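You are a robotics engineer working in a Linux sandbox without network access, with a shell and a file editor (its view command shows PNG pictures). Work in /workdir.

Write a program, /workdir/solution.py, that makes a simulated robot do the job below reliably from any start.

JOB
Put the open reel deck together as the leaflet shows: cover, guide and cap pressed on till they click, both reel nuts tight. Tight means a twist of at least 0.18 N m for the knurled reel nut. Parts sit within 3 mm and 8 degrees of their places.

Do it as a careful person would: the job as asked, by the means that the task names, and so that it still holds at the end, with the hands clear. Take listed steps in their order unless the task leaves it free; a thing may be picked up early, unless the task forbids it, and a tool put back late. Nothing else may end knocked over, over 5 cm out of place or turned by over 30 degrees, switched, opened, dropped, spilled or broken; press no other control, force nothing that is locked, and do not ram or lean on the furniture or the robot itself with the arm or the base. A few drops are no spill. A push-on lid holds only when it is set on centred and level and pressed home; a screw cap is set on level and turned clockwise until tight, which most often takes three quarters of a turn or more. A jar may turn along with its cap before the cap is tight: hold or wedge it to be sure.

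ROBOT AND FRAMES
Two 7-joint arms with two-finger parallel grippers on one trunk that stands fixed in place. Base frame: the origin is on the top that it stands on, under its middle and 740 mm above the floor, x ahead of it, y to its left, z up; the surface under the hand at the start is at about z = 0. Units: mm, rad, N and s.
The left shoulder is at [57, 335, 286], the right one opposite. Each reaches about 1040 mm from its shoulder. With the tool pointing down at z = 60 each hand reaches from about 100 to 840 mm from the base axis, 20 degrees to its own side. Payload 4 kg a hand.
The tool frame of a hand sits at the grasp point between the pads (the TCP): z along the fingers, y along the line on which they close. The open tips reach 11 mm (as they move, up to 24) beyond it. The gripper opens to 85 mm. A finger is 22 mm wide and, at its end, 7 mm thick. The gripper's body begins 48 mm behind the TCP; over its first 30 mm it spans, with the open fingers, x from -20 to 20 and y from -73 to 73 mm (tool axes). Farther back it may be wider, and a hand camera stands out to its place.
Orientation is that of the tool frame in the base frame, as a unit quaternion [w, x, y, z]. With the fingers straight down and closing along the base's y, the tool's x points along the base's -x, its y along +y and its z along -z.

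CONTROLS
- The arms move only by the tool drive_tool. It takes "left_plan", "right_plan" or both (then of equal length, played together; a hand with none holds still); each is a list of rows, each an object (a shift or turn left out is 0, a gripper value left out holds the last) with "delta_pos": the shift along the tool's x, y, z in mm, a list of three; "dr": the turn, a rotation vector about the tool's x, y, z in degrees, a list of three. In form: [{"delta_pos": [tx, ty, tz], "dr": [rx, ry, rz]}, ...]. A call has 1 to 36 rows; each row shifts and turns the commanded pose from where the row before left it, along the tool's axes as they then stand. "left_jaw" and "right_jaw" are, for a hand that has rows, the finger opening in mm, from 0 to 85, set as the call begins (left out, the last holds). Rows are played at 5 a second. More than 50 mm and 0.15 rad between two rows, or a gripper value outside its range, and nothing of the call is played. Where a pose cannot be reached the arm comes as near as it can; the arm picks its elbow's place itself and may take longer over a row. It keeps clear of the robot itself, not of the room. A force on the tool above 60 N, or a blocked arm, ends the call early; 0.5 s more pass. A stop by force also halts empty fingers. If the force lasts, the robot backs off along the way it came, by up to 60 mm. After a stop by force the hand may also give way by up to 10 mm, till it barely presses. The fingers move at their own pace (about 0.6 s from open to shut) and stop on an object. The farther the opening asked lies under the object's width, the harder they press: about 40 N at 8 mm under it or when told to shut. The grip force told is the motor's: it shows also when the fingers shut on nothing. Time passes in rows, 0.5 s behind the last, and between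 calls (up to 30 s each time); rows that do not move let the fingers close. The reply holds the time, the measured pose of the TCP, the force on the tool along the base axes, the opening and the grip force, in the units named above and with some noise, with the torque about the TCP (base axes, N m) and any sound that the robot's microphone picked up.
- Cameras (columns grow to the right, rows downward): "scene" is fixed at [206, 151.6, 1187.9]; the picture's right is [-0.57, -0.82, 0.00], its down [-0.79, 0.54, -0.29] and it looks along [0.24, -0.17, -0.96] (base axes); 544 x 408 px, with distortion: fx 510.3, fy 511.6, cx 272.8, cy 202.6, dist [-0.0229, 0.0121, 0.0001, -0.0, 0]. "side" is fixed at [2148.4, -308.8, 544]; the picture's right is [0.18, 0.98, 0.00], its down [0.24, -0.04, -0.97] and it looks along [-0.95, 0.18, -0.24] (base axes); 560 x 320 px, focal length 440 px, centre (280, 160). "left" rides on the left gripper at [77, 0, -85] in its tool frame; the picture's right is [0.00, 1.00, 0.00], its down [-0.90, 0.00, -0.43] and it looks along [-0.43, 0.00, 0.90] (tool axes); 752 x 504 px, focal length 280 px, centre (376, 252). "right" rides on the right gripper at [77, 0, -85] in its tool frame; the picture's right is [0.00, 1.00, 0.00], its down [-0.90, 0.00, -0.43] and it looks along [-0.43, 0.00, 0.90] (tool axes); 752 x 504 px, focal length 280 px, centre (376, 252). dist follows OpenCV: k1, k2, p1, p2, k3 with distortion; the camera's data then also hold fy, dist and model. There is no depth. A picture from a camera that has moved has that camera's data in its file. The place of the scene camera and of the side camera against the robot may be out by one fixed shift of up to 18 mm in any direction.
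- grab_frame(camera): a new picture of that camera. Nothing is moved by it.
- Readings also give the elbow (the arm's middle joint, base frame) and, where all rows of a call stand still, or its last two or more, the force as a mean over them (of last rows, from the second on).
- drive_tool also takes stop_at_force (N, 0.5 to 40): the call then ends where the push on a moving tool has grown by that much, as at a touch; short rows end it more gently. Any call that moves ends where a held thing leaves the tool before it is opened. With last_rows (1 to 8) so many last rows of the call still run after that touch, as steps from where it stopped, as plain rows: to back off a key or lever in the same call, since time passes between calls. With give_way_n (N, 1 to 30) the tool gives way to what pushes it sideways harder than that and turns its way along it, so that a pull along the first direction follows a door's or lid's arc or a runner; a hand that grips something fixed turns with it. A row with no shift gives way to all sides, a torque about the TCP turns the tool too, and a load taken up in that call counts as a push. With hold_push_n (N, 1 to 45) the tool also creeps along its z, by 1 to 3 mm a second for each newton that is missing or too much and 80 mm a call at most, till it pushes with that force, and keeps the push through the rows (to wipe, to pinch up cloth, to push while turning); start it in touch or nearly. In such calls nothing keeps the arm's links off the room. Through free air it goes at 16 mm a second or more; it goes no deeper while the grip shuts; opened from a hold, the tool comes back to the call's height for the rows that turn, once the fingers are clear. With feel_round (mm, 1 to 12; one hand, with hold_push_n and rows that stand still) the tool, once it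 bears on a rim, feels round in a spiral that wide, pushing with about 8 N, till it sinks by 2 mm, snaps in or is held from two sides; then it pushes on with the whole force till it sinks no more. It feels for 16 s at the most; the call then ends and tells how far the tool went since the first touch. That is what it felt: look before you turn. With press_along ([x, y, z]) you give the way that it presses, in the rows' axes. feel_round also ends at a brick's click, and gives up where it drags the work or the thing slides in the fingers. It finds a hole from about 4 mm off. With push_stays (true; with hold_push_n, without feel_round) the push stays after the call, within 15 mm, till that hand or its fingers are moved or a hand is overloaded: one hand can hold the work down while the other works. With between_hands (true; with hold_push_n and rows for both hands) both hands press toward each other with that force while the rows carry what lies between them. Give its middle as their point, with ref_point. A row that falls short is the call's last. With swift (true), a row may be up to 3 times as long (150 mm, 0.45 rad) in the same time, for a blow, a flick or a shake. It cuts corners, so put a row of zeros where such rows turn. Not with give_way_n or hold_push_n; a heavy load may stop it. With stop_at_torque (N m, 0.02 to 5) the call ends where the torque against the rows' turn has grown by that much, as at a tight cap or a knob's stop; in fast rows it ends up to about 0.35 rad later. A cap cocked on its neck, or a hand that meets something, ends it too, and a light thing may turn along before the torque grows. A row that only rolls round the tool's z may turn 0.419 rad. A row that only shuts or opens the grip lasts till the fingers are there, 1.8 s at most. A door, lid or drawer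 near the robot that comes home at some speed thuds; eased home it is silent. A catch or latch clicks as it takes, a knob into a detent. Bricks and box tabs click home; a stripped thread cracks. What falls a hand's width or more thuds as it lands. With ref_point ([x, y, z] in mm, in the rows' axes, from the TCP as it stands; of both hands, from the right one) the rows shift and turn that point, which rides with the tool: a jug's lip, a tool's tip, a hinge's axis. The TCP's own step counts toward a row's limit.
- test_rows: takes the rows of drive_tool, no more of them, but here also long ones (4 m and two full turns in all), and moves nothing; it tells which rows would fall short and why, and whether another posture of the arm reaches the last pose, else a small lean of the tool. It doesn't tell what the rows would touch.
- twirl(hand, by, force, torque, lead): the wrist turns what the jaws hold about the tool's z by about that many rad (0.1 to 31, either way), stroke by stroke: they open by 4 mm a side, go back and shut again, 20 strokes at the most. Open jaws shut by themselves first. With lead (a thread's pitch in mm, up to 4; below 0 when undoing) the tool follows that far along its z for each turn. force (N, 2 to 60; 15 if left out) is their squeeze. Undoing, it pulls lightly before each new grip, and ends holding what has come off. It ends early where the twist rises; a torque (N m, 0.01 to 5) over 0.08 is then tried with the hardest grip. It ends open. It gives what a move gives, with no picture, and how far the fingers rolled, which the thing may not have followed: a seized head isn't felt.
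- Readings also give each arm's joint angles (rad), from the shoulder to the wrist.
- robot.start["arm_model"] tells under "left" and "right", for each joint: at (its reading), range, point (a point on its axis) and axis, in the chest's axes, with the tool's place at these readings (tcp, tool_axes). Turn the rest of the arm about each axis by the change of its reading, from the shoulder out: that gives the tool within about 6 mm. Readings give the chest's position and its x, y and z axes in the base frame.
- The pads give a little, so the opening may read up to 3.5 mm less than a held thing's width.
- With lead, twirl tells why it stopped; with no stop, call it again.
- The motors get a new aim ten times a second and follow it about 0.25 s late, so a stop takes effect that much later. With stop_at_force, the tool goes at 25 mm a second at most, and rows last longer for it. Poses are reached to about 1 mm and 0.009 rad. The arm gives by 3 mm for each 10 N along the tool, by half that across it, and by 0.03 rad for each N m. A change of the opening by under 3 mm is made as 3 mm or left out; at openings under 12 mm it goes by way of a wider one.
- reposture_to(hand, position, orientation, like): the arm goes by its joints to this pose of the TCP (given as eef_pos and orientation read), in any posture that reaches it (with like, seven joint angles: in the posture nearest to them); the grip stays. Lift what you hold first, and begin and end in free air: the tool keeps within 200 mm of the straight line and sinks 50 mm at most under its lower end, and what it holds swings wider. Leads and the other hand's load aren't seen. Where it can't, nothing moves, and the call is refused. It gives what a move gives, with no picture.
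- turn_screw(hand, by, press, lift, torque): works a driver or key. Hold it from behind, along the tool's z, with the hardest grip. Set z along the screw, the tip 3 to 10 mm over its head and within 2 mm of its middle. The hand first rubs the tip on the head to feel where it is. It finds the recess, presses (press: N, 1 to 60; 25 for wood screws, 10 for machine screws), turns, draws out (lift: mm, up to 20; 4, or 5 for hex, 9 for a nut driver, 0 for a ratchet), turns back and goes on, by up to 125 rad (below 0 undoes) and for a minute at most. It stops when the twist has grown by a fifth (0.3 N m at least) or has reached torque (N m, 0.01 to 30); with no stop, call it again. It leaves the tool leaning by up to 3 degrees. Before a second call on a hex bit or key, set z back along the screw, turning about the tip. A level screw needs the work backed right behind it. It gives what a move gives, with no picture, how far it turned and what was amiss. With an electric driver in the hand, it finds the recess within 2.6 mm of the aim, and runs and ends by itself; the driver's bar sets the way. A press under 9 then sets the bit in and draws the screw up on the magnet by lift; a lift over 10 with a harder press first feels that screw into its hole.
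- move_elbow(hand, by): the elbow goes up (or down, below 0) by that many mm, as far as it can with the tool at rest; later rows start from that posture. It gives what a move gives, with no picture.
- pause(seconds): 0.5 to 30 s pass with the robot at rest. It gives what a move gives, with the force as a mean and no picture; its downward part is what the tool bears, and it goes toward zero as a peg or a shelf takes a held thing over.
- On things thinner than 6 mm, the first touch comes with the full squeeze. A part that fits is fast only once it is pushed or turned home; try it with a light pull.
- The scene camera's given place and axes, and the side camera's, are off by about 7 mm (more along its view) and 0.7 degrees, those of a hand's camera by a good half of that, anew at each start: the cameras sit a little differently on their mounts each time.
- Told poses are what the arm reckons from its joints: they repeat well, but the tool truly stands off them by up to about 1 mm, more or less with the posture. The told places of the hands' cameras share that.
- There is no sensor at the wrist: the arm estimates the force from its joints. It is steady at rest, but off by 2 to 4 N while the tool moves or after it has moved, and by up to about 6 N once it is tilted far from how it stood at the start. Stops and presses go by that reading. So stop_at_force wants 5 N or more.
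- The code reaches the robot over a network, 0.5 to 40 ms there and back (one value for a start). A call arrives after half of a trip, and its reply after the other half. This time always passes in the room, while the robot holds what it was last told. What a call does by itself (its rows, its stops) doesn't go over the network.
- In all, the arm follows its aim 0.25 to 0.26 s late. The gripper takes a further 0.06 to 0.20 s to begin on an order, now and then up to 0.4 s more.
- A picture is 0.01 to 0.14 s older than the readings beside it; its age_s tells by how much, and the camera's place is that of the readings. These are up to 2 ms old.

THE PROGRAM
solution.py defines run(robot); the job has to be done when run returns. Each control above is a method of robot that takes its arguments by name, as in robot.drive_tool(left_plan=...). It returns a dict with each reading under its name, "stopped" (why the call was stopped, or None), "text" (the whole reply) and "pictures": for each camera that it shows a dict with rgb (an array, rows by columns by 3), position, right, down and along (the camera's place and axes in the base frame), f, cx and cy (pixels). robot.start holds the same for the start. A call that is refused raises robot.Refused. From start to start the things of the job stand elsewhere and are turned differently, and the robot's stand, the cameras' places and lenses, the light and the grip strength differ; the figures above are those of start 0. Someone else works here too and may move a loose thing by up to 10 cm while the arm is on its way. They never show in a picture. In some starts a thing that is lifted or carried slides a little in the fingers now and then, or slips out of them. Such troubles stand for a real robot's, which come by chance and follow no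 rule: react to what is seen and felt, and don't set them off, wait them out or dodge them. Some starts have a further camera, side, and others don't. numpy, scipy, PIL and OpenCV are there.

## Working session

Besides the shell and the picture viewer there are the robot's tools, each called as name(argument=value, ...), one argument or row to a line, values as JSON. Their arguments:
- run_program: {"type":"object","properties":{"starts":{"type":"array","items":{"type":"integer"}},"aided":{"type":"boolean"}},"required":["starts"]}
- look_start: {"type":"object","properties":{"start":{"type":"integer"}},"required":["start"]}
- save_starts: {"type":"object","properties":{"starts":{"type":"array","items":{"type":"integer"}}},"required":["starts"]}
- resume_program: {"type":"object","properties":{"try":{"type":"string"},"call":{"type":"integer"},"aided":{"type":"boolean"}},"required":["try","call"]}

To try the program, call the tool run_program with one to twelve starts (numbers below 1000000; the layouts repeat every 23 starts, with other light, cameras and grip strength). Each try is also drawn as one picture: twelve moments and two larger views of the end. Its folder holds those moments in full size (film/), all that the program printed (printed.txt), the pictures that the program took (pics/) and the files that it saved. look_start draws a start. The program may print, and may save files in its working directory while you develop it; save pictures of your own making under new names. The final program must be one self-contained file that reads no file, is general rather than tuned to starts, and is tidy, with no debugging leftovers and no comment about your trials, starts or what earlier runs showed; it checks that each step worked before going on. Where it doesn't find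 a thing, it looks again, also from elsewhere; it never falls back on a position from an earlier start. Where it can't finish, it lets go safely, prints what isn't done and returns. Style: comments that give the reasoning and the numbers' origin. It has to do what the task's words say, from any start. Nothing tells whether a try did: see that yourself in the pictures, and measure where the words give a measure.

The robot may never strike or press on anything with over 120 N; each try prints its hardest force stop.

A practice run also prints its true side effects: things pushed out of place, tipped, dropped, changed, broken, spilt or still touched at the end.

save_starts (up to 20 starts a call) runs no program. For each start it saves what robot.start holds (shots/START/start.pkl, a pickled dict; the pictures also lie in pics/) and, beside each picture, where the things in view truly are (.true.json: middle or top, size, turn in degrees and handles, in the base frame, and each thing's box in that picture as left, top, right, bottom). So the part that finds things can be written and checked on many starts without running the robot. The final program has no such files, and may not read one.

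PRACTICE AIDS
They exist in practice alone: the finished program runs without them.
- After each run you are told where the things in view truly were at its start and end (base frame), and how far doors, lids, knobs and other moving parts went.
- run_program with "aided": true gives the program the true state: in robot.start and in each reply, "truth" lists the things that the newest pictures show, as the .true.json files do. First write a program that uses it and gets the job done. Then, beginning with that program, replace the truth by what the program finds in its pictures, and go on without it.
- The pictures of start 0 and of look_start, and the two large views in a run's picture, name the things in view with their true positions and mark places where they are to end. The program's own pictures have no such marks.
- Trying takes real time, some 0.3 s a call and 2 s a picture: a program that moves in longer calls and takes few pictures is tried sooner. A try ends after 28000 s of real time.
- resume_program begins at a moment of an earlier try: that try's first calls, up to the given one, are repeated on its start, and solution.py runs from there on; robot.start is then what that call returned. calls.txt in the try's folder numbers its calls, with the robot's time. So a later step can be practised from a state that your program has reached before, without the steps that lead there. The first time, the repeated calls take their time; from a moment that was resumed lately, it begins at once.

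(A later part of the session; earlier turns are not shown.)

```bash
cd /workdir && cat src/10_geometry.py src/20_robot_model.py
```

```text
import itertools

import cv2
import numpy as np
from scipy.spatial.transform import Rotation

# ---------------------------------------------------------------------------
# Geometry. A pose is a 4 x 4 matrix; most helpers also take stacks of them.
# ---------------------------------------------------------------------------

X, Y, Z = np.eye(3)
DEG = np.pi / 180
inv, norm = np.linalg.inv, np.linalg.norm


def unit(v):
    return v / (norm(v, axis=-1, keepdims=True) + 1e-12)


def pose(p=(0, 0, 0), R=np.eye(3)):
    p = np.asarray(p, float)
    T = np.zeros(np.broadcast_shapes(p.shape[:-1], R.shape[:-2]) + (4, 4))
    T[..., :3, :3], T[..., :3, 3], T[..., 3, 3] = R, p, 1
    return T


def turn(axis, angle=1.0):
    """The pose that only turns, by angle (rad) about axis."""
    vectors = np.asarray(angle, float)[..., None] * axis
    R = Rotation.from_rotvec(vectors.reshape(-1, 3)).as_matrix()
    return pose(R=R.reshape(vectors.shape + (3,)))


def frame(p, z, x=X + 1e-3 * Y):
    """The pose at p with that z axis, and its x axis as near to x as can be."""
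    z = unit(z)
    y = unit(np.cross(z, x))
    return pose(p, np.stack([np.cross(y, z), y, np.broadcast_to(z, y.shape)], -1))


def nudge(T, step):
    """T shifted by step[:3] and turned by step[3:] about its own origin, in base axes."""
    return pose(T[..., :3, 3] + step[..., :3], turn(step[..., 3:])[..., :3, :3] @ T[..., :3, :3])


def move(T, points):
    return points @ np.swapaxes(T[..., :3, :3], -1, -2) + T[..., None, :3, 3]


def place(T, *point):
    return T[:3, :3] @ np.array(point, float) + T[:3, 3]


def rotvec(T):
    return cv2.Rodrigues(np.ascontiguousarray(T[:3, :3]))[0].ravel()


def gap(A, B):
    """Distance (mm) and angle (rad) between two poses."""
    return norm(A[:3, 3] - B[:3, 3]), norm(rotvec(inv(A) @ B))


def straight(A, B, step, angle=0.12):
    """Poses on the straight way from A (left out) to B, at most step mm and angle rad apart."""
    distance, twist = gap(A, B)
    n = int(np.ceil(max(distance / step, twist / angle, 1)))
    share = np.arange(1, n + 1)[:, None] / n
    return list(nudge(A, share * np.r_[B[:3, 3] - A[:3, 3], rotvec(B @ inv(A))]))


def grid(*ranges):
    return np.stack(np.meshgrid(*ranges, indexing='ij'), -1).reshape(-1, len(ranges))


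class Solid:
    """A box, or a cylinder about its z axis: for clearances and for what hides what."""

    def __init__(self, T, half, is_round=False):
        self.T, self.half, self.is_round = T, np.asarray(half, float), is_round

    def moved(self, T):
        return Solid(T @ self.T, self.half, self.is_round)

    def distance(self, points):
        """Signed distance of points from the surface."""
        local = (points - self.T[:3, 3]) @ self.T[:3, :3]
        if self.is_round:
            over = [np.hypot(local[..., 0], local[..., 1]) - self.half[0],
                    np.abs(local[..., 2]) - self.half[2]]
        else:
            over = [np.abs(local[..., i]) - self.half[i] for i in range(3)]
        outside = np.sqrt(sum(np.maximum(d, 0) ** 2 for d in over))
        return outside + np.minimum(np.maximum.reduce(over), 0)

    def entry(self, origin, rays):
        """The multiple of each ray at which it enters the solid; inf where it misses."""
        o, d = (origin - self.T[:3, 3]) @ self.T[:3, :3], rays @ self.T[:3, :3] + 1e-9
        a, b = (-self.half - o) / d, (self.half - o) / d
        near, far = np.minimum(a, b).max(-1), np.maximum(a, b).min(-1)
        if self.is_round:
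            flat = d[..., 0] ** 2 + d[..., 1] ** 2
            middle = -(d[..., :2] @ o[:2]) / flat
            square = middle ** 2 - (o[:2] @ o[:2] - self.half[0] ** 2) / flat
            chord = np.sqrt(np.maximum(square, 0))
            near, far = np.maximum(near, middle - chord), np.minimum(far, middle + chord)
        return np.where((near < far) & (far > 0), near, np.inf)

    def skin(self, step):
        """Points on the surface, about step apart."""
        ticks = [np.linspace(-h, h, int(np.ceil(2 * h / step)) + 1) for h in self.half]
        points = grid(*ticks)
        points = points[np.isclose(np.abs(points), self.half).any(1)]
        if self.is_round:
            flat = points[:, :2]
            flat *= (np.abs(flat).max(1) / (norm(flat, axis=1) + 1e-9))[:, None]
        return move(self.T, points)


def box(x0, x1, y0, y1, z0, z1):
    low, high = np.array([x0, y0, z0], float), np.array([x1, y1, z1], float)
    return Solid(pose((low + high) / 2), np.abs(high - low) / 2)


def rod(x, y, radius, z0, z1):
    return Solid(pose((x, y, (z0 + z1) / 2)), (radius, radius, abs(z1 - z0) / 2), True)


def link(y0, z0, y1, z1, half_x, half_thickness):
    """A bar across x that runs from one point of the y-z plane to another."""
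    a, b = np.array([0, y0, z0], float), np.array([0, y1, z1], float)
    return Solid(frame((a + b) / 2, b - a, X), (half_x, half_thickness, norm(b - a) / 2))


def clearance(balls, solids, enough=30.0):
    """Least room between balls (x, y, z, radius in the last axis) and solids, per set of balls."""
    room = np.full(balls.shape[:-2], enough)
    points, radii = balls[..., :3], balls[..., 3]
    low, high = points.reshape(-1, 3).min(0), points.reshape(-1, 3).max(0)
    for solid in solids:
        extent = np.abs(solid.T[:3, :3]) @ solid.half + radii.max() + enough
        if (solid.T[:3, 3] + extent > low).all() and (solid.T[:3, 3] - extent < high).all():
            room = np.minimum(room, (solid.distance(points) - radii).min(-1))
    return room


def balls_at(T, balls):
    points = move(T, balls[:, :3])
    return np.concatenate([points, np.broadcast_to(balls[:, 3:], points.shape[:-1] + (1,))], -1)


def as_balls(points, radius=0.0):
    return np.column_stack([points, np.full(len(points), radius)])


# ---------------------------------------------------------------------------
# The robot's own shape and kinematics.
# ---------------------------------------------------------------------------

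CAMERA_IN_TOOL = frame((77, 0, -85), np.array([-0.43, 0, 0.903]), Y)
WRIST = 309.5           # from the wrist's centre to the TCP, by the arm model
REACH = (262, 700)      # shoulder to wrist: the elbow's range allows 243 to 735
JOINT_MARGIN = 0.06


def tip(width):
    """How far the finger tips reach beyond the TCP: they swing on 57.5 mm links, 11 to 24 mm."""
    return np.sqrt(57.5 ** 2 - (width / 2 - 5.5) ** 2) - 33


def finger_solids(width):
    """Each finger's pad, carrier, inner link and outer links at that opening, and the palm."""
    h, t = width / 2, tip(width)
    solids = []
    for s in (1, -1):
        solids += [box(-11, 11, s * h, s * (h + 7.5), t - 38, t),
                   link(s * (h + 7.5), t - 9, s * (h + 24), t - 51, 13.5, 7),
                   link(s * (h + 7), t - 42, s * 13, -80, 19.5, 7),
                   link(s * (h + 24), t - 46, s * (55 + width / 8), -74, 19.5, 8)]
    return solids + [box(-20, 20, -30, 30, -80, -50)]


def hand_balls(width):
    """The whole hand as balls in the tool frame: fine on the fingers, coarse behind them."""
    pads = [s.skin(6 if s.half[0] < 15 else 13) for s in finger_solids(width)]
    knuckles = [(0, y, -92, 24) for y in (-42, 0, 42)]
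    body = [(0, 0, z, 46) for z in range(-120, -311, -27)]
    cameras = [(77, 0, -88, 31), (55, 0, -115, 26), (60, 26, -170, 30), (60, -26, -170, 30)]
    return np.vstack([as_balls(np.vstack(pads)), knuckles, body, cameras])


class Chain:
    """Forward and inverse kinematics of one arm, from robot.start['arm_model']."""

    def __init__(self, start, hand):
        model = start['arm_model'][hand]
        chest = pose(start['chest position'], np.array(start['chest axes'], float).T)
        self.zero, self.limits = np.array(model['at']), np.array(model['range'])
        self.points = move(chest, np.array(model['point']))
        self.axes = unit(np.array(model['axis']) @ chest[:3, :3].T)
        tool_axes = np.array(model['tool_axes'])
        self.tool = chest @ frame(model['tcp'], tool_axes[2], tool_axes[0])
        self.shoulder = np.array([*self.points[0, :2], self.points[1, 2]])
        self.twists = np.zeros((7, 4, 4))
        self.twists[:, :3, :3] = np.cross(np.eye(3), self.axes[:, None])
        self.twists[:, :3, 3] = np.cross(self.points, self.axes)
        self.squares = self.twists @ self.twists

    def forward(self, q):
        """The tool's pose, and a point and the axis of each joint."""
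        a = (q - self.zero)[:, None, None]
        T = np.eye(4) + np.sin(a) * self.twists + (1 - np.cos(a)) * self.squares
        for i in range(1, 7):
            T[i] = T[i - 1] @ T[i]
        points = (T[:, :3, :3] @ self.points[..., None])[..., 0] + T[:, :3, 3]
        return T[6] @ self.tool, points, (T[:, :3, :3] @ self.axes[..., None])[..., 0]

    def solve(self, goal, q, elbow_up=False):
        """Joints for goal by least motion from q, as drive_tool picks them; None if it can't."""
        for _ in range(40):
            T, points, axes = self.forward(q)
            error = np.r_[(goal[:3, 3] - T[:3, 3]) / 300, rotvec(goal @ inv(T))]
            if norm(error) < 1e-3:
                inside = np.abs(q - self.limits.mean(1)) < np.ptp(self.limits, axis=1) / 2 - JOINT_MARGIN
                return q if inside.all() else None
            J = np.vstack([np.cross(axes, T[:3, 3] - points).T / 300, axes.T])
            if elbow_up:
                J[:, 2] = 0
            step = J.T @ np.linalg.solve(J @ J.T + 5e-4 * np.eye(6), error)
            q = q + step * min(1, 0.3 / (np.abs(step).max() + 1e-9))
        return None

    def reach(self, T):
        """The vector from the shoulder to the wrist for tool poses T."""
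        return T[..., :3, 3] - WRIST * T[..., :3, 2] - self.shoulder

    def posture(self, goal):
        """Joints for goal with the elbow straight up; None if there are none."""
        out = self.reach(goal)
        if not REACH[0] - 8 < norm(out) < REACH[1] + 15:
            return None
        q = np.array([np.arctan2(out[1], out[0]) * self.axes[0, 2], 0.6, 0, 1.5, 0, 1.0, 0])
        T, _, axes = self.forward(q)
        q[6] = np.clip(rotvec(goal @ inv(T)) @ axes[6], -2.9, 2.9)
        return self.solve(goal, q, elbow_up=True)

    def link_balls(self, q):
        """Upper arm and forearm as balls; their housings are up to 110 mm thick."""
        _, points, _ = self.forward(q)
        return as_balls(np.vstack([np.linspace(points[1], points[3], 12)[2:],
                                   np.linspace(points[3], points[5], 8)[1:]]), 55)
```

```bash
cd /workdir && cat src/30_vision.py src/40_models.py
```

```text
# ---------------------------------------------------------------------------
# Vision. Things are found by laying wire models of them on the pictures' edges,
# which light and colour cast hardly change.
# ---------------------------------------------------------------------------

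class Wire:
    """Samples along a thing's edges. A row holds a point, the edge's direction there, the
    normals of the two faces that meet in it, and its weight when both faces are in view
    (low for a crease between like colours; on the outline it weighs 1)."""

    def __init__(self, *pieces):
        self.rows = np.vstack(pieces).astype(np.float32)
        self.points, self.along = self.rows[:, 0:3], self.rows[:, 3:6]

    def thinned(self, count):
        return Wire(self.rows[::max(1, len(self.rows) // count)])

    def weights(self, eye):
        """How much each sample counts from eye, which is given in the thing's own frame."""
        first, second = (eye @ n.T > (self.points * n).sum(1)
                         for n in (self.rows[:, 6:9], self.rows[:, 9:12]))
        return (first ^ second) + self.rows[:, 12] * (first & second)


def wire_rows(points, along, first, second, weight):
    return np.hstack([np.broadcast_to(a, (len(points), np.shape(a)[-1]))
                      for a in (points, along, first, second, [weight])])


def line(a, b, first=Z, second=Z, weight=1.0, step=4.0):
    a, b = np.array(a, float), np.array(b, float)
    n = max(2, round(norm(b - a) / step))
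    return wire_rows(a + (np.arange(n)[:, None] + 0.5) / n * (b - a), unit(b - a), first, second, weight)


def ring(radius, z, first=90, second=90, weight=1.0, at=(0, 0), arc=(0, 360), step=3.0):
    """A circle round the z axis; the faces' normals are given as degrees above the level."""
    n = max(6, round(radius * (arc[1] - arc[0]) * DEG / step))
    a = (arc[0] + (np.arange(n) + 0.5) / n * (arc[1] - arc[0])) * DEG
    out = np.column_stack([np.cos(a), np.sin(a), 0 * a])
    faces = [np.cos(e * DEG) * out + np.sin(e * DEG) * Z for e in (first, second)]
    return wire_rows(radius * out + (*at, z), np.cross(Z, out), *faces, weight)


def flanks(radius, z0, z1):
    """A cylinder's side as 24 upright lines, of which only the two on the outline count."""
    def out(degrees):
        return np.array([np.cos(degrees * DEG), np.sin(degrees * DEG), 0])
    return np.vstack([line(radius * out(a) + z0 * Z, radius * out(a) + z1 * Z,
                           out(a - 7.5), out(a + 7.5), 0) for a in range(0, 360, 15)])


def rectangle(x0, x1, y0, y1, z=0.0, step=4.0, face=None, weight=1.0):
    """A flat mark; or, with face, the edges between that face and the four sides."""
    corners = [(x0, y0, z), (x1, y0, z), (x1, y1, z), (x0, y1, z)]
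    return np.vstack([line(corners[i], corners[(i + 1) % 4], Z if face is None else face,
                           Z if face is None else side, weight, step)
                      for i, side in enumerate((-Y, X, Y, -X))])


def block(x0, x1, y0, y1, z0, z1, step=4.0, weight=0.0):
    """All twelve edges of a box."""
    uprights = [line((x, y, z0), (x, y, z1), sx * X, sy * Y, weight, step)
                for x, sx in ((x0, -1), (x1, 1)) for y, sy in ((y0, -1), (y1, 1))]
    return np.vstack([rectangle(x0, x1, y0, y1, z1, step, Z, weight),
                      rectangle(x0, x1, y0, y1, z0, step, -Z, weight), *uprights])


class View:
    """One picture, with its camera and what is worked out from it."""

    COARSE = 4      # the map of what hides what has a quarter of the picture's resolution

    def __init__(self, picture, lens=None, own=()):
        self.K = np.array([[picture['f'], 0, picture['cx']],
                           [0, picture.get('fy', picture['f']), picture['cy']], [0, 0, 1]])
        self.rgb = np.ascontiguousarray(picture['rgb'])
        if 'dist' in picture:
            self.rgb = cv2.undistort(self.rgb, self.K, np.asarray(picture['dist'], float))
        self.told = frame(picture['position'], picture['along'], picture['right'])
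        self.lens, self.own = lens or Lens(), own
        self.fields, self.hidden_from = {}, None
        self.shade([])

    @property
    def T(self):
        return self.told @ self.lens.mount

    def shade(self, solids):
        """Note for each pixel the depth from which these solids, or the own hand, hide things."""
        rows, columns = (np.arange(0, n + self.COARSE, self.COARSE) for n in self.rgb.shape[:2])
        pixels = grid(rows, columns, [1])[:, [1, 0, 2]]
        rays = pixels @ inv(self.K).T @ self.T[:3, :3].T
        depth = np.full(len(rays), 1e4)
        for solid in [*solids, *(s.moved(self.told @ inv(CAMERA_IN_TOOL)) for s in self.own)]:
            depth = np.minimum(depth, solid.entry(self.T[:3, 3], rays) + 3)
        depth = depth.reshape(len(rows), len(columns)).astype(np.float32)
        depth[[0, -2, -1]] = depth[:, [0, -2, -1]] = 0
        self.hidden_from = cv2.erode(depth, np.ones((3, 3)))

    def gradients(self):
        """Colour gradients along x and y as shares of the brightness around, and their noise."""
        image = cv2.GaussianBlur(self.rgb.astype(np.float32), (0, 0), 0.7)
        level = cv2.GaussianBlur(image.mean(2), (0, 0), 6)[..., None] + 30
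        gx, gy = (cv2.Scharr(image, -1, dx, 1 - dx) / (32 * level) for dx in (1, 0))
        return gx, gy, max(0.008, 2.5 * np.median(np.hypot(gx, gy)[::5, ::5].max(2)))

    def field(self, blur):
        """Thin edges as doubled-angle directions, spread over blur pixels; 1 on an edge."""
        if blur not in self.fields:
            gx, gy, noise = self.gradients()
            edges = cv2.Canny(*(np.int16(g * 1e4) for g in (gx, gy)), noise * 1e4, noise * 1.5e4,
                              L2gradient=True) > 0
            along = np.dstack([(gy * gy - gx * gx).sum(2), -2 * (gx * gy).sum(2)])
            along *= (edges / (norm(along, axis=2) + 3 * noise ** 2))[..., None]
            spread = cv2.GaussianBlur(along, (0, 0), blur) * blur * 2.5
            self.fields[blur] = (spread / np.maximum(1, norm(spread, axis=2))[..., None]).astype(np.float16)
        return self.fields[blur].astype(np.float32)

    def project(self, T, points):
        """Pixels and depths of points that are given in the frames T."""
        M = (self.K @ (inv(self.T) @ T)[..., :3, :]).astype(np.float32 if T.ndim > 2 else float)
        seen = points @ np.swapaxes(M[..., :3], -1, -2) + M[..., None, :, 3]
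        return seen[..., :2] / np.maximum(seen[..., 2:], 1), seen[..., 2]

    @staticmethod
    def sample(image, pixels):
        flat = np.clip(pixels, -9, 9999).reshape(-1, pixels.shape[-2], 2).astype(np.float32)
        return cv2.remap(image, flat, None, cv2.INTER_LINEAR).reshape(pixels.shape[:-1] + image.shape[2:])

    def shows(self, pixels, depth):
        return (depth > 20) & (depth < self.sample(self.hidden_from, pixels / self.COARSE))

    def outline(self, wire, T):
        """The wire's samples as pixels, their directions in the picture, and their weights."""
        pixels, depth = self.project(T, wire.points)
        along = unit(self.project(T, wire.points + wire.along)[0] - pixels)
        eye = ((self.T[:3, 3] - T[..., :3, 3])[..., None] * T[..., :3, :3]).sum(-2)
        return pixels, along, wire.weights(eye.astype(np.float32)) * self.shows(pixels, depth)

    def pair_up(self, wire, T, reach, gradients):
        """For each sample in view, the picture's edge within reach pixels across it."""
        pixels, along, weight = self.outline(wire, T)
        keep = weight > 0
        if not keep.any():
            return np.zeros((0, 3)), np.zeros((0, 2)), np.zeros((0, 2)), np.zeros(0)
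        pixels, along, weight = pixels[keep], along[keep], weight[keep]
        across = along[:, ::-1] * (1, -1)
        offsets = np.arange(-reach - 0.5, reach + 0.6, 0.5)
        probes = pixels[:, None] + offsets[:, None] * across[:, None]
        gx, gy = (self.sample(g, probes) for g in gradients[:2])
        rise, slant = (norm(gx * d[:, :1, None] + gy * d[:, 1:, None], axis=2) for d in (across, along))
        before, here, after = rise[:, :-2], rise[:, 1:-1], rise[:, 2:]
        is_edge = (here >= before) & (here > after) & (here > 1.5 * gradients[2]) & (here > 1.7 * slant[:, 1:-1])
        merit = is_edge * np.sqrt(here) * np.exp(-(offsets[1:-1] / reach) ** 2)
        best = np.arange(len(merit)), merit.argmax(1)
        fraction = 0.5 * (before - after)[best] / np.minimum((before - 2 * here + after)[best], -1e-9)
        found = pixels + (offsets[1:-1][best[1]] + 0.5 * np.clip(fraction, -1, 1))[:, None] * across
        return wire.points[keep], found, across, weight * np.where(is_edge[best], 1, -1)


class Lens:
    """What is learnt about one camera: how it sits on its mount, and its colour cast."""

    def __init__(self):
        self.mount, self.gains = np.eye(4), np.ones(3)


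def match(wire, poses, views, blur):
    """For each pose, the share of the wire's visible samples that lie on like-directed edges.
    A quarter of a view's worth of misses is added, so that a glimpse doesn't score high."""
    hits, seen = np.zeros((2, len(poses)))
    for view in views:
        field = view.field(blur)
        for i in range(0, len(poses), 2000):
            pixels, along, weight = view.outline(wire, poses[i:i + 2000])
            edge, x, y = view.sample(field, pixels), along[..., 0], along[..., 1]
            hits[i:i + 2000] += (weight * (edge[..., 0] * (x * x - y * y) + edge[..., 1] * 2 * x * y)).sum(1)
            seen[i:i + 2000] += weight.sum(1)
    return hits / (seen + 0.25 * wire.weights(np.array([200, 0, 400], np.float32)).sum())


def peaks(poses, scores, apart, count):
    """The best poses that stand at least apart mm from each other."""
    scores, best = scores.copy(), []
    while len(best) < count and scores.max() > -np.inf:
        best.append(poses[scores.argmax()])
        scores[norm(poses[:, :3, 3] - best[-1][:3, 3], axis=1) < apart] = -np.inf
    return best


def climb(score, starts, spread, rounds=6, tries=60):
    """Improve each start by random steps (six spreads: mm and rad) that shrink round by round."""
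    random, best = np.random.default_rng(0), np.array(starts)
    for k in range(rounds):
        steps = random.normal(size=(len(best), tries, 6)) * spread * 0.7 ** k
        steps[:, 0] = 0
        poses = nudge(best[:, None], steps)
        scores = score(poses.reshape(-1, 4, 4)).reshape(len(best), tries)
        best = poses[np.arange(len(best)), scores.argmax(1)]
    order = np.argsort(-scores.max(1))
    return best[order], scores.max(1)[order]


def refine(wire, T, views, spread, reaches=(4, 2.5, 1.5), lens=None, as_seen=None):
    """Fit the pose to a fraction of a pixel, T with that spread being the belief beforehand;
    with lens, fit that camera's mount as well (the task gives it about 4 mm and 0.4 degrees);
    as_seen may tell, view by view, where to look for the edges at first.
    Returns the pose and the share of the visible samples that end within a pixel of an edge."""
    spread = np.r_[spread, [4, 4, 8, 0.01, 0.01, 0.01] if lens else []] + 1e-6
    x, mount = np.zeros(len(spread)), lens.mount if lens else None
    gradients = [view.gradients() for view in views]

    def misfit(x):
        if lens:
            lens.mount = mount @ nudge(np.eye(4), x[6:])
        now = nudge(T, x[:6])
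        return np.concatenate([((view.project(now, points)[0] - found) * across).sum(1)
                               for view, (points, found, across, _) in zip(views, pairs)])

    for reach in reaches:
        guesses, as_seen = as_seen or [nudge(T, x[:6])] * len(views), None
        pairs = [v.pair_up(wire, guess, min(reach, 5), g) for v, guess, g in zip(views, guesses, gradients)]
        weight = np.concatenate([p[3] for p in pairs])
        for _ in range(3):
            error = misfit(x)
            J = np.column_stack([(misfit(x + d) - error) / 1e-3 for d in np.diag(spread) * 1e-3])
            trust = np.maximum(weight, 0) / (1 + (3 * error / reach) ** 2) ** 2
            x = x - spread * np.linalg.solve(J.T * trust @ J + np.eye(len(x)), J.T * trust @ error + x / spread)
        error = misfit(x)
    return nudge(T, x[:6]), np.maximum(weight, 0) @ (np.abs(error) < 1) / (np.abs(weight).sum() + 3)


# ---------------------------------------------------------------------------
# The things of the job, as measured on them (mm). The deck's frame has x to the right, y to
# the back and its origin in the middle of the top plate; a part's origin is its centre.
# ---------------------------------------------------------------------------

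PLATE = 68.0            # height of the deck's top plate over the table
BOARD = 9.0             # thickness of the two boards
SUPPLY, TAKE_UP, GUIDE_POST, ROLLER_POST, HEADS = (-80, 50), (80, 50), (-85, -56), (78, -64), (0, -53)

DECK_MARKS = [ring(31, 0, at=SUPPLY, step=5), ring(31, 0, at=TAKE_UP, step=5),      # grey discs
              rectangle(-133.5, -82.5, -112.5, -87.5), rectangle(-136, -80, -115, -85),   # meter
              block(-31.6, 31.6, -66.5, -39.4, 0, 6)]                               # head plate
DECK_FINE = Wire(*DECK_MARKS)
DECK_WIRE = Wire(*(marks[::2] for marks in DECK_MARKS), rectangle(-54, 54, -116, -100.3, 3, 8),
                 *(line((x, -122, 2), (x, 125, 2), step=10) for x in (-165, -152, 152, 165)),
                 *(line((-152, y, 0), (152, y, 0), step=14) for y in (-122, 125)))
DECK_BODY = [box(-165, 165, -126, 129, -PLATE, 0), box(-165, -152, -126, 129, 0, 4),
             box(152, 165, -126, 129, 0, 4)]
DECK_FITTINGS = [box(-58, 58, -120, -96, 0, 12),                # the keys, with room to spare
                 box(-32, 32, -67, -39, 0, 15), rod(67, -50, 3.5, 0, 15)]           # heads, capstan
POSTS = {SUPPLY: rod(*SUPPLY, 4.5, 0, 38), TAKE_UP: rod(*TAKE_UP, 4.5, 0, 38),
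         GUIDE_POST: rod(*GUIDE_POST, 4, 0, 14), ROLLER_POST: rod(*ROLLER_POST, 4.5, 0, 22.5)}

# A board's frame lies on the table; its reel sits on a post toward its +y end.
BOARD_WIRE = Wire(block(-95, 95, -155, 155, 0, BOARD, step=10))
BOARD_BODY = box(-95, 95, -155, 155, 0, BOARD)
BOARD_POSTS = [rod(0, 75, 13, 0, 44), rod(0, 75, 4.5, 0, 54),
               *(rod(x, y, 4, 0, 18) for x, y in ((-45.5, -38), (45.5, -38), (-45.5, -114), (59, -114)))]
REEL_STAND = (0, 75, 50)

# The leaflet leans back on its stand; the arms have to pass over its top edge.
LEAFLET_CORNERS = [(-210, -95, 2), (210, -95, 2), (210, 58, 264), (-210, 58, 264)]
LEAFLET_WIRE = Wire(*(line(LEAFLET_CORNERS[i - 1], LEAFLET_CORNERS[i], Z, -Y, step=20) for i in range(4)))
LEAFLET_BODY = [link(-93, 0, 62, 264, 212, 6), box(-212, 212, -95, 100, 0, 8)]

# The camera pole between the arms, with the lever of its clamp.
POLE = [rod(0, 0, 60, 0, 1200), box(-100, 115, -35, 35, 0, 145)]


def reel_wire():
    """The upper flange with its three windows; spokes point to 90, 210 and 330 degrees."""
    rows = [ring(63.5, 6, 90, 0, step=7), ring(63.5, -6, 0, 0, step=7), ring(4.5, 6)]
    window = np.vstack([ring(54.5, 6, arc=(-11, 71), step=6), ring(20.5, 6, arc=(-2, 62)),
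                        *(line(*(place(turn(Z, a * DEG), r, side * half, 6) for r, half in ((19, 9.5), (51, 17))))
                          for a, side in ((-30, 1), (90, -1)))])
    for k in range(3):
        R = turn(Z, k * 120 * DEG)[:3, :3]
        rows.append(np.column_stack([window[:, :12].reshape(-1, 3).dot(R.T).reshape(-1, 12), window[:, 12]]))
    return Wire(*rows)


REEL_WIRE = reel_wire()


class Kind:
    """A sort of part: its body, its wire model, its colour and the width at which it is gripped."""

    def __init__(self, body, wire, colour, width=None, either_way_up=False):
        self.body, self.wire, self.colour, self.either_way_up = body, wire, colour, either_way_up
        self.width, self.height = width or 2 * body.half[1], 2 * body.half[2]
        self.least_width = self.width - 5       # the pads give by up to 3.5 mm
        self.balls = as_balls(body.skin(max(5, body.half[0] / 5)))


def turned(radius, half, *details, crease=0.5):
    """The wire of a cylinder, with further details."""
    return Wire(ring(radius, half, 90, 0, crease), ring(radius, -half, -90, 0, crease),
                flanks(radius, -half, half), *details)


def on_both_faces(radius, half):
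    return np.vstack([ring(radius, half), ring(radius, -half, -90, -90)])


COVER = Kind(box(-35.5, 35.5, -17.5, 17.5, -12, 12),
             Wire(block(-35.5, 35.5, -17.5, 17.5, -12, 12, weight=0.5), rectangle(-28, 28, -2, 2, 12, weight=0.5)),
             'teal')
ROLLER = Kind(rod(0, 0, 13, -7, 7), turned(13, 7, on_both_faces(6.3, 7), crease=0.2), 'dark', either_way_up=True)
GUIDE = Kind(rod(0, 0, 12, -9, 9),
             Wire(ring(12, 9, 90, 0, 0.5), ring(12, -9, -90, 0, 0.5), ring(12, 5, -90, 0, 0.5), ring(12, -6, 90, 0, 0.5),
                  flanks(10, -5, 4), ring(3.5, -9, -90, -90, step=2)), 'brass')
CAP = Kind(rod(0, 0, 9.5, -6.5, 6.5),
           Wire(ring(9.5, 5, 60, 0, 0.5, step=2), ring(9.5, -6.5, -90, 0, 0.5, step=2), flanks(9.5, -6.5, 5),
                ring(3.8, -6.5, -90, -90, step=2)), 'chrome')
PLATTER = Kind(rod(0, 0, 26, -7, 7), turned(26, 7, on_both_faces(4.5, 7)), 'dark', either_way_up=True)
NUT = Kind(rod(0, 0, 14, -8.5, 8.5),
           Wire(ring(13, 8.5, 90, 0, 0.7), ring(14, -8.5, -90, 0, 0.5), ring(13.3, -5, 0, 0), flanks(13.3, -5, 8.5),
                on_both_faces(3.6, 8.5)), 'chrome', width=26.5)
REEL = Kind(rod(0, 0, 63.5, -6, 6), REEL_WIRE, None, width=9)
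```

```bash
cd /workdir && cat src/50_world.py src/60_arm.py src/70_survey.py
```

```text
# ---------------------------------------------------------------------------
# What is known about the table.
# ---------------------------------------------------------------------------

class Part:
    """One part: where it is (None while that isn't known) and whether it is on the deck yet."""

    def __init__(self, name, kind):
        self.name, self.kind = name, kind
        self.T, self.last_seen, self.fitted = None, None, False

    def solid(self):
        return self.kind.body.moved(self.T)


class World:
    """Poses of everything found so far, and the solids that follow from them."""

    def __init__(self):
        self.deck, self.leaflet, self.boards, self.parts, self.arms = None, None, [], [], []

    def blinds(self, without=()):
        """The big things that may hide a loose part from a camera."""
        solids = [rod(*arm.chain.shoulder[:2], 48, 0, 340) for arm in self.arms]
        if self.deck is not None:
            solids += [s.moved(self.deck) for s in DECK_BODY]
        if self.leaflet is not None:
            solids.append(LEAFLET_BODY[0].moved(self.leaflet))
        return solids + [p.solid() for p in self.parts if p.kind is REEL and p.T is not None and p not in without]

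    def obstacles(self, arm, without=(), links=False):
        """What that arm's hand, or its links, must keep clear of."""
        # Until the leaflet, the tallest thing on the table, is found, it may be anywhere.
        solids = [box(-3000, 3000, -3000, 3000, -500, 265 if self.leaflet is None else 0), *POLE]
        for other in self.arms:
            if other is not arm:
                solids += other.as_solids()
            if other is not arm or not links:
                solids.append(rod(*other.chain.shoulder[:2], 52, 0, 350))
        if self.leaflet is not None:
            solids += [s.moved(self.leaflet) for s in LEAFLET_BODY]
        if self.deck is not None:
            solids += [s.moved(self.deck) for s in (*DECK_BODY, *DECK_FITTINGS, *POSTS.values())]
        for board in self.boards:
            solids += [s.moved(board) for s in (BOARD_BODY, *BOARD_POSTS)]
        return solids + [p.solid() for p in self.parts if p.T is not None and p not in without]


# ---------------------------------------------------------------------------
# Moving an arm clear of everything that is known.
# ---------------------------------------------------------------------------

class Trouble(Exception):
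    """A step did not go as planned."""


class Dropped(Trouble):
    """What the hand held has left it."""


class Arm:
    """One arm with its gripper and camera."""

    ROOM = 14           # mm kept between the hand and anything else on the way
    LINK_ROOM = 4       # the links' balls are roomy already

    def __init__(self, robot, hand, world):
        self.robot, self.hand, self.world = robot, hand, world
        self.chain, self.lens = Chain(robot.start, hand), Lens()
        self.deck = None            # the deck's pose by this arm's own reckoning
        self.held = None            # the part in the fingers ...
        self.in_hand = None         # ... and its pose in the tool frame
        self.note(robot.start)
        self.aim = self.T           # the commanded pose, from which the rows count
        self.jaw = self.width

    def note(self, reply):
        w, x, y, z = reply[self.hand + '_orientation']
        self.T = pose(reply[self.hand + '_eef_pos'], Rotation.from_quat([x, y, z, w]).as_matrix())
        self.q = np.array(reply[self.hand + '_joint angles'])
        self.width, self.force = reply[self.hand + '_width'], np.array(reply[self.hand + '_ft_force'])
        self.reply = reply
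        return reply

    def call(self, control, **arguments):
        try:
            reply = self.note(getattr(self.robot, control)(**arguments))
        except self.robot.Refused as refusal:
            raise Trouble(f'{control} was refused: {refusal}') from None
        if reply['stopped'] or control != 'drive_tool' or 'hold_push_n' in arguments:
            self.aim = self.T
        if self.held and self.jaw == 0 and (self.width < self.held.kind.least_width
                                            or 'left the tool' in (reply['stopped'] or '')):
            part, self.held = self.held, None
            part.T = None
            part.last_seen = (self.T @ self.in_hand)[:3, 3]
            raise Dropped(f'the {part.name} left the fingers')
        return reply

    def drive(self, poses, jaw=None, **options):
        """Play poses as rows; returns why the arm stopped early, or None."""
        if jaw is not None:
            self.jaw = options[self.hand + '_jaw'] = float(np.clip(jaw, 0, 85))
        for i in range(0, len(poses), 36):
            rows = []
            for T in poses[i:i + 36]:
                step, self.aim = inv(self.aim) @ T, T
                rows.append({'delta_pos': step[:3, 3].tolist(), 'dr': (rotvec(step) / DEG).tolist()})
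            stopped = self.call('drive_tool', **{self.hand + '_plan': rows}, **options)['stopped']
            if stopped:
                return stopped
        return None

    def grip(self, jaw):
        """Set the opening and wait for the fingers, which may start 0.6 s late."""
        self.drive([self.aim] * 3, jaw)

    def glide(self, goal, step=12, **options):
        return self.drive(straight(self.aim, goal, step), **options)

    def trim(self, goal, within=0.4):
        """Even out what is left between the measured pose and goal, in free air."""
        for _ in range(3):
            distance, angle = gap(self.T, goal)
            if distance < within and angle < within / 50:
                return
            if distance > 2 or angle > 0.02:
                self.aim = self.T
                self.glide(goal)
            else:
                self.drive([self.aim @ inv(self.T) @ goal] * 2)
                self.aim = goal

    def look(self):
        picture = self.robot.grab_frame(camera=self.hand)['pictures'][self.hand]
        view = View(picture, self.lens, finger_solids(self.width))
        view.shade(self.world.blinds())
        return view

    # -- planning

    def balls(self):
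        hand = hand_balls(self.width)
        return np.vstack([hand, balls_at(self.in_hand, self.held.kind.balls)]) if self.held else hand

    def as_solids(self):
        """This arm as an obstacle for the other one."""
        _, points, _ = self.chain.forward(self.q)
        spine = [points[1], points[3], points[5], place(self.T, 0, 0, 25)]
        return [Solid(frame((a + b) / 2, b - a), (r, r, norm(b - a) / 2 + 30), True)
                for a, b, r in zip(spine, spine[1:], (65, 65, 110))]

    def follow(self, q, poses):
        """The postures that the arm will take along poses, if they are in reach and its links stay clear."""
        postures = []
        for T in poses:
            q = self.chain.solve(T, q)
            if q is None:
                return None
            postures.append(q)
        links = np.array([self.chain.link_balls(q) for q in postures])
        return postures if clearance(links, self.world.obstacles(self, links=True)).min() > self.LINK_ROOM else None

    def raised(self, T, height):
        """T lifted to that height, and drawn in or out as far as the arm's reach asks."""
        T = pose(Z * max(0, height - T[2, 3])) @ T
        out = self.chain.reach(T)
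        level = np.sqrt(max(np.clip(norm(out), *REACH) ** 2 - out[2] ** 2, 1e4))
        return pose(unit(out * (1, 1, 0)) * (level - norm(out[:2]))) @ T

    def route(self, goal, q=None, start=None, balls=None):
        """Poses to goal: up, across by the joints, down; as low as is clear. None if no way is."""
        q, start = (self.q, self.aim) if q is None else (q, start)
        balls = self.balls() if balls is None else balls
        solids = self.world.obstacles(self)
        ends = clearance(balls_at(np.array([start, goal]), balls), solids)
        step = 22 if self.held else 40
        for height in (0, 120, 160, 210, 280, 350):
            a, b = self.raised(start, height), self.raised(goal, height)
            up = self.follow(q, straight(start, a, step))
            far = self.chain.posture(b)
            if up is None or far is None:
                continue
            n = int(np.abs(far - up[-1]).max() / 0.05) + 2
            across = [self.chain.forward(q)[0] for q in np.linspace(up[-1], far, n)[1:-1]]
            fine = [start]
            for T in [a, *across, b, goal]:
                fine += straight(fine[-1], T, 8, 0.04)
            fine = np.array(fine)
            # Near the ends the way may be as narrow as the ends themselves are.
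            away = [norm(fine[:, :3, 3] - T[:3, 3], axis=1) for T in (start, goal)]
            need = np.minimum(self.ROOM, np.minimum(*(e - 0.7 + 0.1 * d for e, d in zip(ends, away))))
            if (clearance(balls_at(fine[::2], balls), solids) < need[::2]).any():
                continue
            path = eased(fine, step)
            if self.follow(q, path):
                return path
        return None

    def travel(self, goal, jaw=None):
        """Go to goal through free air."""
        if jaw is not None and abs(jaw - self.jaw) > 2:
            self.grip(jaw)
        path = self.route(goal)
        if path is None:
            self.retire()
            path = self.route(goal)
        if path is None:
            raise Trouble(f'the {self.hand} arm finds no clear way')
        stopped = self.drive(path + [goal] * 3)     # still rows, for the arm to come to rest
        if stopped:
            raise Trouble(stopped)
        self.trim(goal, 2)

    def straighten(self, goal):
        """Go to goal by the joints, with the elbow up: least-motion moves let it wander off."""
        q = self.chain.posture(goal)
        if q is not None:
            x, y, z, w = Rotation.from_matrix(goal[:3, :3]).as_quat()
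            self.call('reposture_to', hand=self.hand, position=goal[:3, 3].tolist(),
                      orientation=[w, x, y, z], like=q.tolist())

    def rest_pose(self):
        """High, turned out to the arm's own side and with the wrist's roll in mid range."""
        out = turn(Z, np.sign(self.chain.shoulder[1]) * 25 * DEG)[:3, 0]
        return frame((self.chain.shoulder * (1, 1, 0) + 400 * out + 370 * Z), -Z, out)

    def retire(self):
        """Go to the rest pose; if no planned way leads there, straight up and then by the joints."""
        rest = self.rest_pose()
        if gap(self.T, rest)[0] < 20:
            return
        path = self.route(rest)
        if path is None or self.drive(path):
            self.glide(self.raised(self.T, rest[2, 3]), 25, stop_at_force=20)
        if path is None or abs(self.q[2]) > 0.2 or gap(self.T, rest)[0] > 20:
            self.straighten(rest)

    def viewpoint(self, target, distance, earlier=(), slant=10, fresh_roll=False):
        """A pose within reach from which the camera sees target above the fingers: about slant
        degrees off the vertical, from another side than the earlier views, and near at hand."""
        polar, azimuth, roll = (grid([1, 15, 28, 42, 55], np.arange(0, 360, 30), np.arange(0, 360, 30)) * DEG).T
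        toward = np.column_stack([np.sin(polar) * np.cos(azimuth), np.sin(polar) * np.sin(azimuth), np.cos(polar)])
        sight = frame(target + distance * toward, -toward) @ turn(Z, roll)
        poses = sight @ inv(CAMERA_IN_TOOL @ turn(X, 10 * DEG))
        out = self.chain.reach(poses)
        cost = (np.abs(polar / DEG - slant) / 12 + 3 * (1 + poses[:, 2, 2])
                - 0.3 * poses[:, :3, 0] @ self.T[:3, 0] - 0.3 * (poses[:, :3, 0] * unit(out)).sum(1))
        for view in earlier:
            cost += 2.5 * np.maximum(0, 1 - norm(toward - unit(view.T[:3, 3] - target), axis=1) / 0.6)
            if fresh_roll:
                cost += 2 * np.maximum(0, poses[:, :3, 1] @ view.T[:3, 0]) ** 2
        for solid in self.world.blinds():
            cost += 3 * (solid.entry(target, toward) < distance)
        cost[(norm(out, axis=1) < REACH[0]) | (norm(out, axis=1) > REACH[1])] = np.inf
        balls, solids = self.balls(), self.world.obstacles(self)
        for i in np.argsort(cost)[:np.isfinite(cost).sum()]:
            if clearance(balls_at(poses[i], balls), solids) > self.ROOM + 6:
                q = self.chain.posture(poses[i])
                if q is not None and abs(q[6]) < 2.7 and abs(q[5]) > 0.15 and self.follow(q, [poses[i]]):
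                    return poses[i]
        raise Trouble(f'the {self.hand} hand finds no place to look from')

    def look_at(self, target, distance, earlier=(), **wishes):
        self.travel(self.viewpoint(target, distance, earlier, **wishes))
        return self.look()


def eased(poses, step):
    """Pick rows from closely spaced poses, at most step mm apart and gentler at both ends."""
    cost = np.cumsum([0] + [max(d / step, a / 0.11) for d, a in map(gap, poses[:-1], poses[1:])])
    rows, last = [], 0
    while last < len(poses) - 1:
        pace = min(1, 0.3 + 0.4 * min(cost[last], cost[-1] - cost[last]))
        last = max(last + 1, np.searchsorted(cost, cost[last] + pace, 'right') - 1)
        rows.append(poses[last])
    return rows


# ---------------------------------------------------------------------------
# Finding the deck, the leaflet and the boards.
# ---------------------------------------------------------------------------

LEVEL = np.array([1, 1, 0, 0, 0, 0.008])    # spread of a thing that only shifts and turns on a level


def level_poses(T, xs, ys, degrees):
    """A grid of shifts and turns in the frame T."""
    g = grid(xs, ys, degrees)
    return T @ pose(g * (1, 1, 0)) @ turn(Z, g[:, 2] * DEG)


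def search(wire, poses, views, step):
    """The best of poses, which lie about step mm apart, improved; and its score."""
    scores = match(wire.thinned(60), poses, views, 3)
    best, score = climb(lambda T: match(wire, T, views, 1.5), poses[np.argsort(-scores)[:25]], LEVEL * step / 2)
    return best[0], score[0]


def find_deck(robot, world):
    """Roughly from the scene camera, or else from a hand; the deck's wire scores about 0.65
    on the deck and up to 0.45 elsewhere."""
    poses = level_poses(pose(PLATE * Z), np.arange(200, 850, 12), np.arange(-450, 450, 12), np.arange(0, 360, 6))
    world.deck, score = search(DECK_WIRE, poses, [View(robot.grab_frame(camera='scene')['pictures']['scene'])], 12)
    for arm in world.arms:
        if score > 0.5:
            return
        world.deck = None
        view = arm.look_at(np.array([480, 0.2 * arm.chain.shoulder[1], PLATE]), 450)
        arm.retire()
        world.deck, score = search(DECK_WIRE, poses, [view], 12)
    if score < 0.4:
        raise Trouble('the deck was not found')


def calibrate(deck, views, lens):
    """Fit the deck and the camera's mount together. Till then each picture shows the deck
    somewhere else, by up to 15 mm, so its edges are first looked for view by view."""
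    as_seen = []
    for view in views:
        view.shade([])
        near = deck @ pose(grid(*[np.arange(-20, 21, 4)] * 3))
        starts = near[np.argsort(-match(DECK_WIRE, near, [view], 3))[:8]]
        best, _ = climb(lambda T: match(DECK_WIRE, T, [view], 1.5), starts, np.array([2, 2, 2, 0.005, 0.005, 0.01]))
        as_seen.append(best[0])
    return refine(DECK_FINE, deck, views, (8, 8, 1, 0.002, 0.002, 0.03), (40, 5, 3, 2, 1.5), lens, as_seen)


def survey_deck(arm, world):
    """Look at the deck from several sides and with several rolls of the hand: that gives both
    its pose, as this arm reckons, and how the camera sits on its mount."""
    views = [arm.look_at(place(world.deck, 0, 0, 0), 400)]
    near = np.arange(-48, 49, 6)
    world.deck, _ = search(DECK_WIRE, level_poses(world.deck, near, near, np.arange(-4, 5, 2)), views, 6)
    if world.leaflet is None:
        front = [views[0]]
        for x in (-80, 80):
            front.append(arm.look_at(place(world.deck, x, 200, 40), 420, front, slant=30))
        poses = level_poses(world.deck @ pose(-PLATE * Z), np.arange(-160, 161, 10), np.arange(220, 481, 10),
                            np.arange(-36, 37, 3))
        world.leaflet, score = search(LEAFLET_WIRE, poses, front, 10)
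        print('leaflet', score)
    for _ in range(4):
        views.append(arm.look_at(place(world.deck, 0, -10, 0), 240, views, slant=42, fresh_roll=True))
    arm.deck, share = calibrate(world.deck, views, arm.lens)
    world.deck = arm.deck
    print(arm.hand, 'deck', arm.deck[:3, 3], np.degrees(rotvec(arm.deck)), share, arm.lens.mount[:3, 3], np.degrees(rotvec(arm.lens.mount)))
    return views


def survey_side(arm, world, side):
    """Four pictures that cover the table on one side of the deck (side is -1 or 1)."""
    return [arm.look_at(place(world.deck, side * x, y, -PLATE), 300)
            for x, y in ((265, -105), (430, -105), (430, 105), (265, 105))]
```

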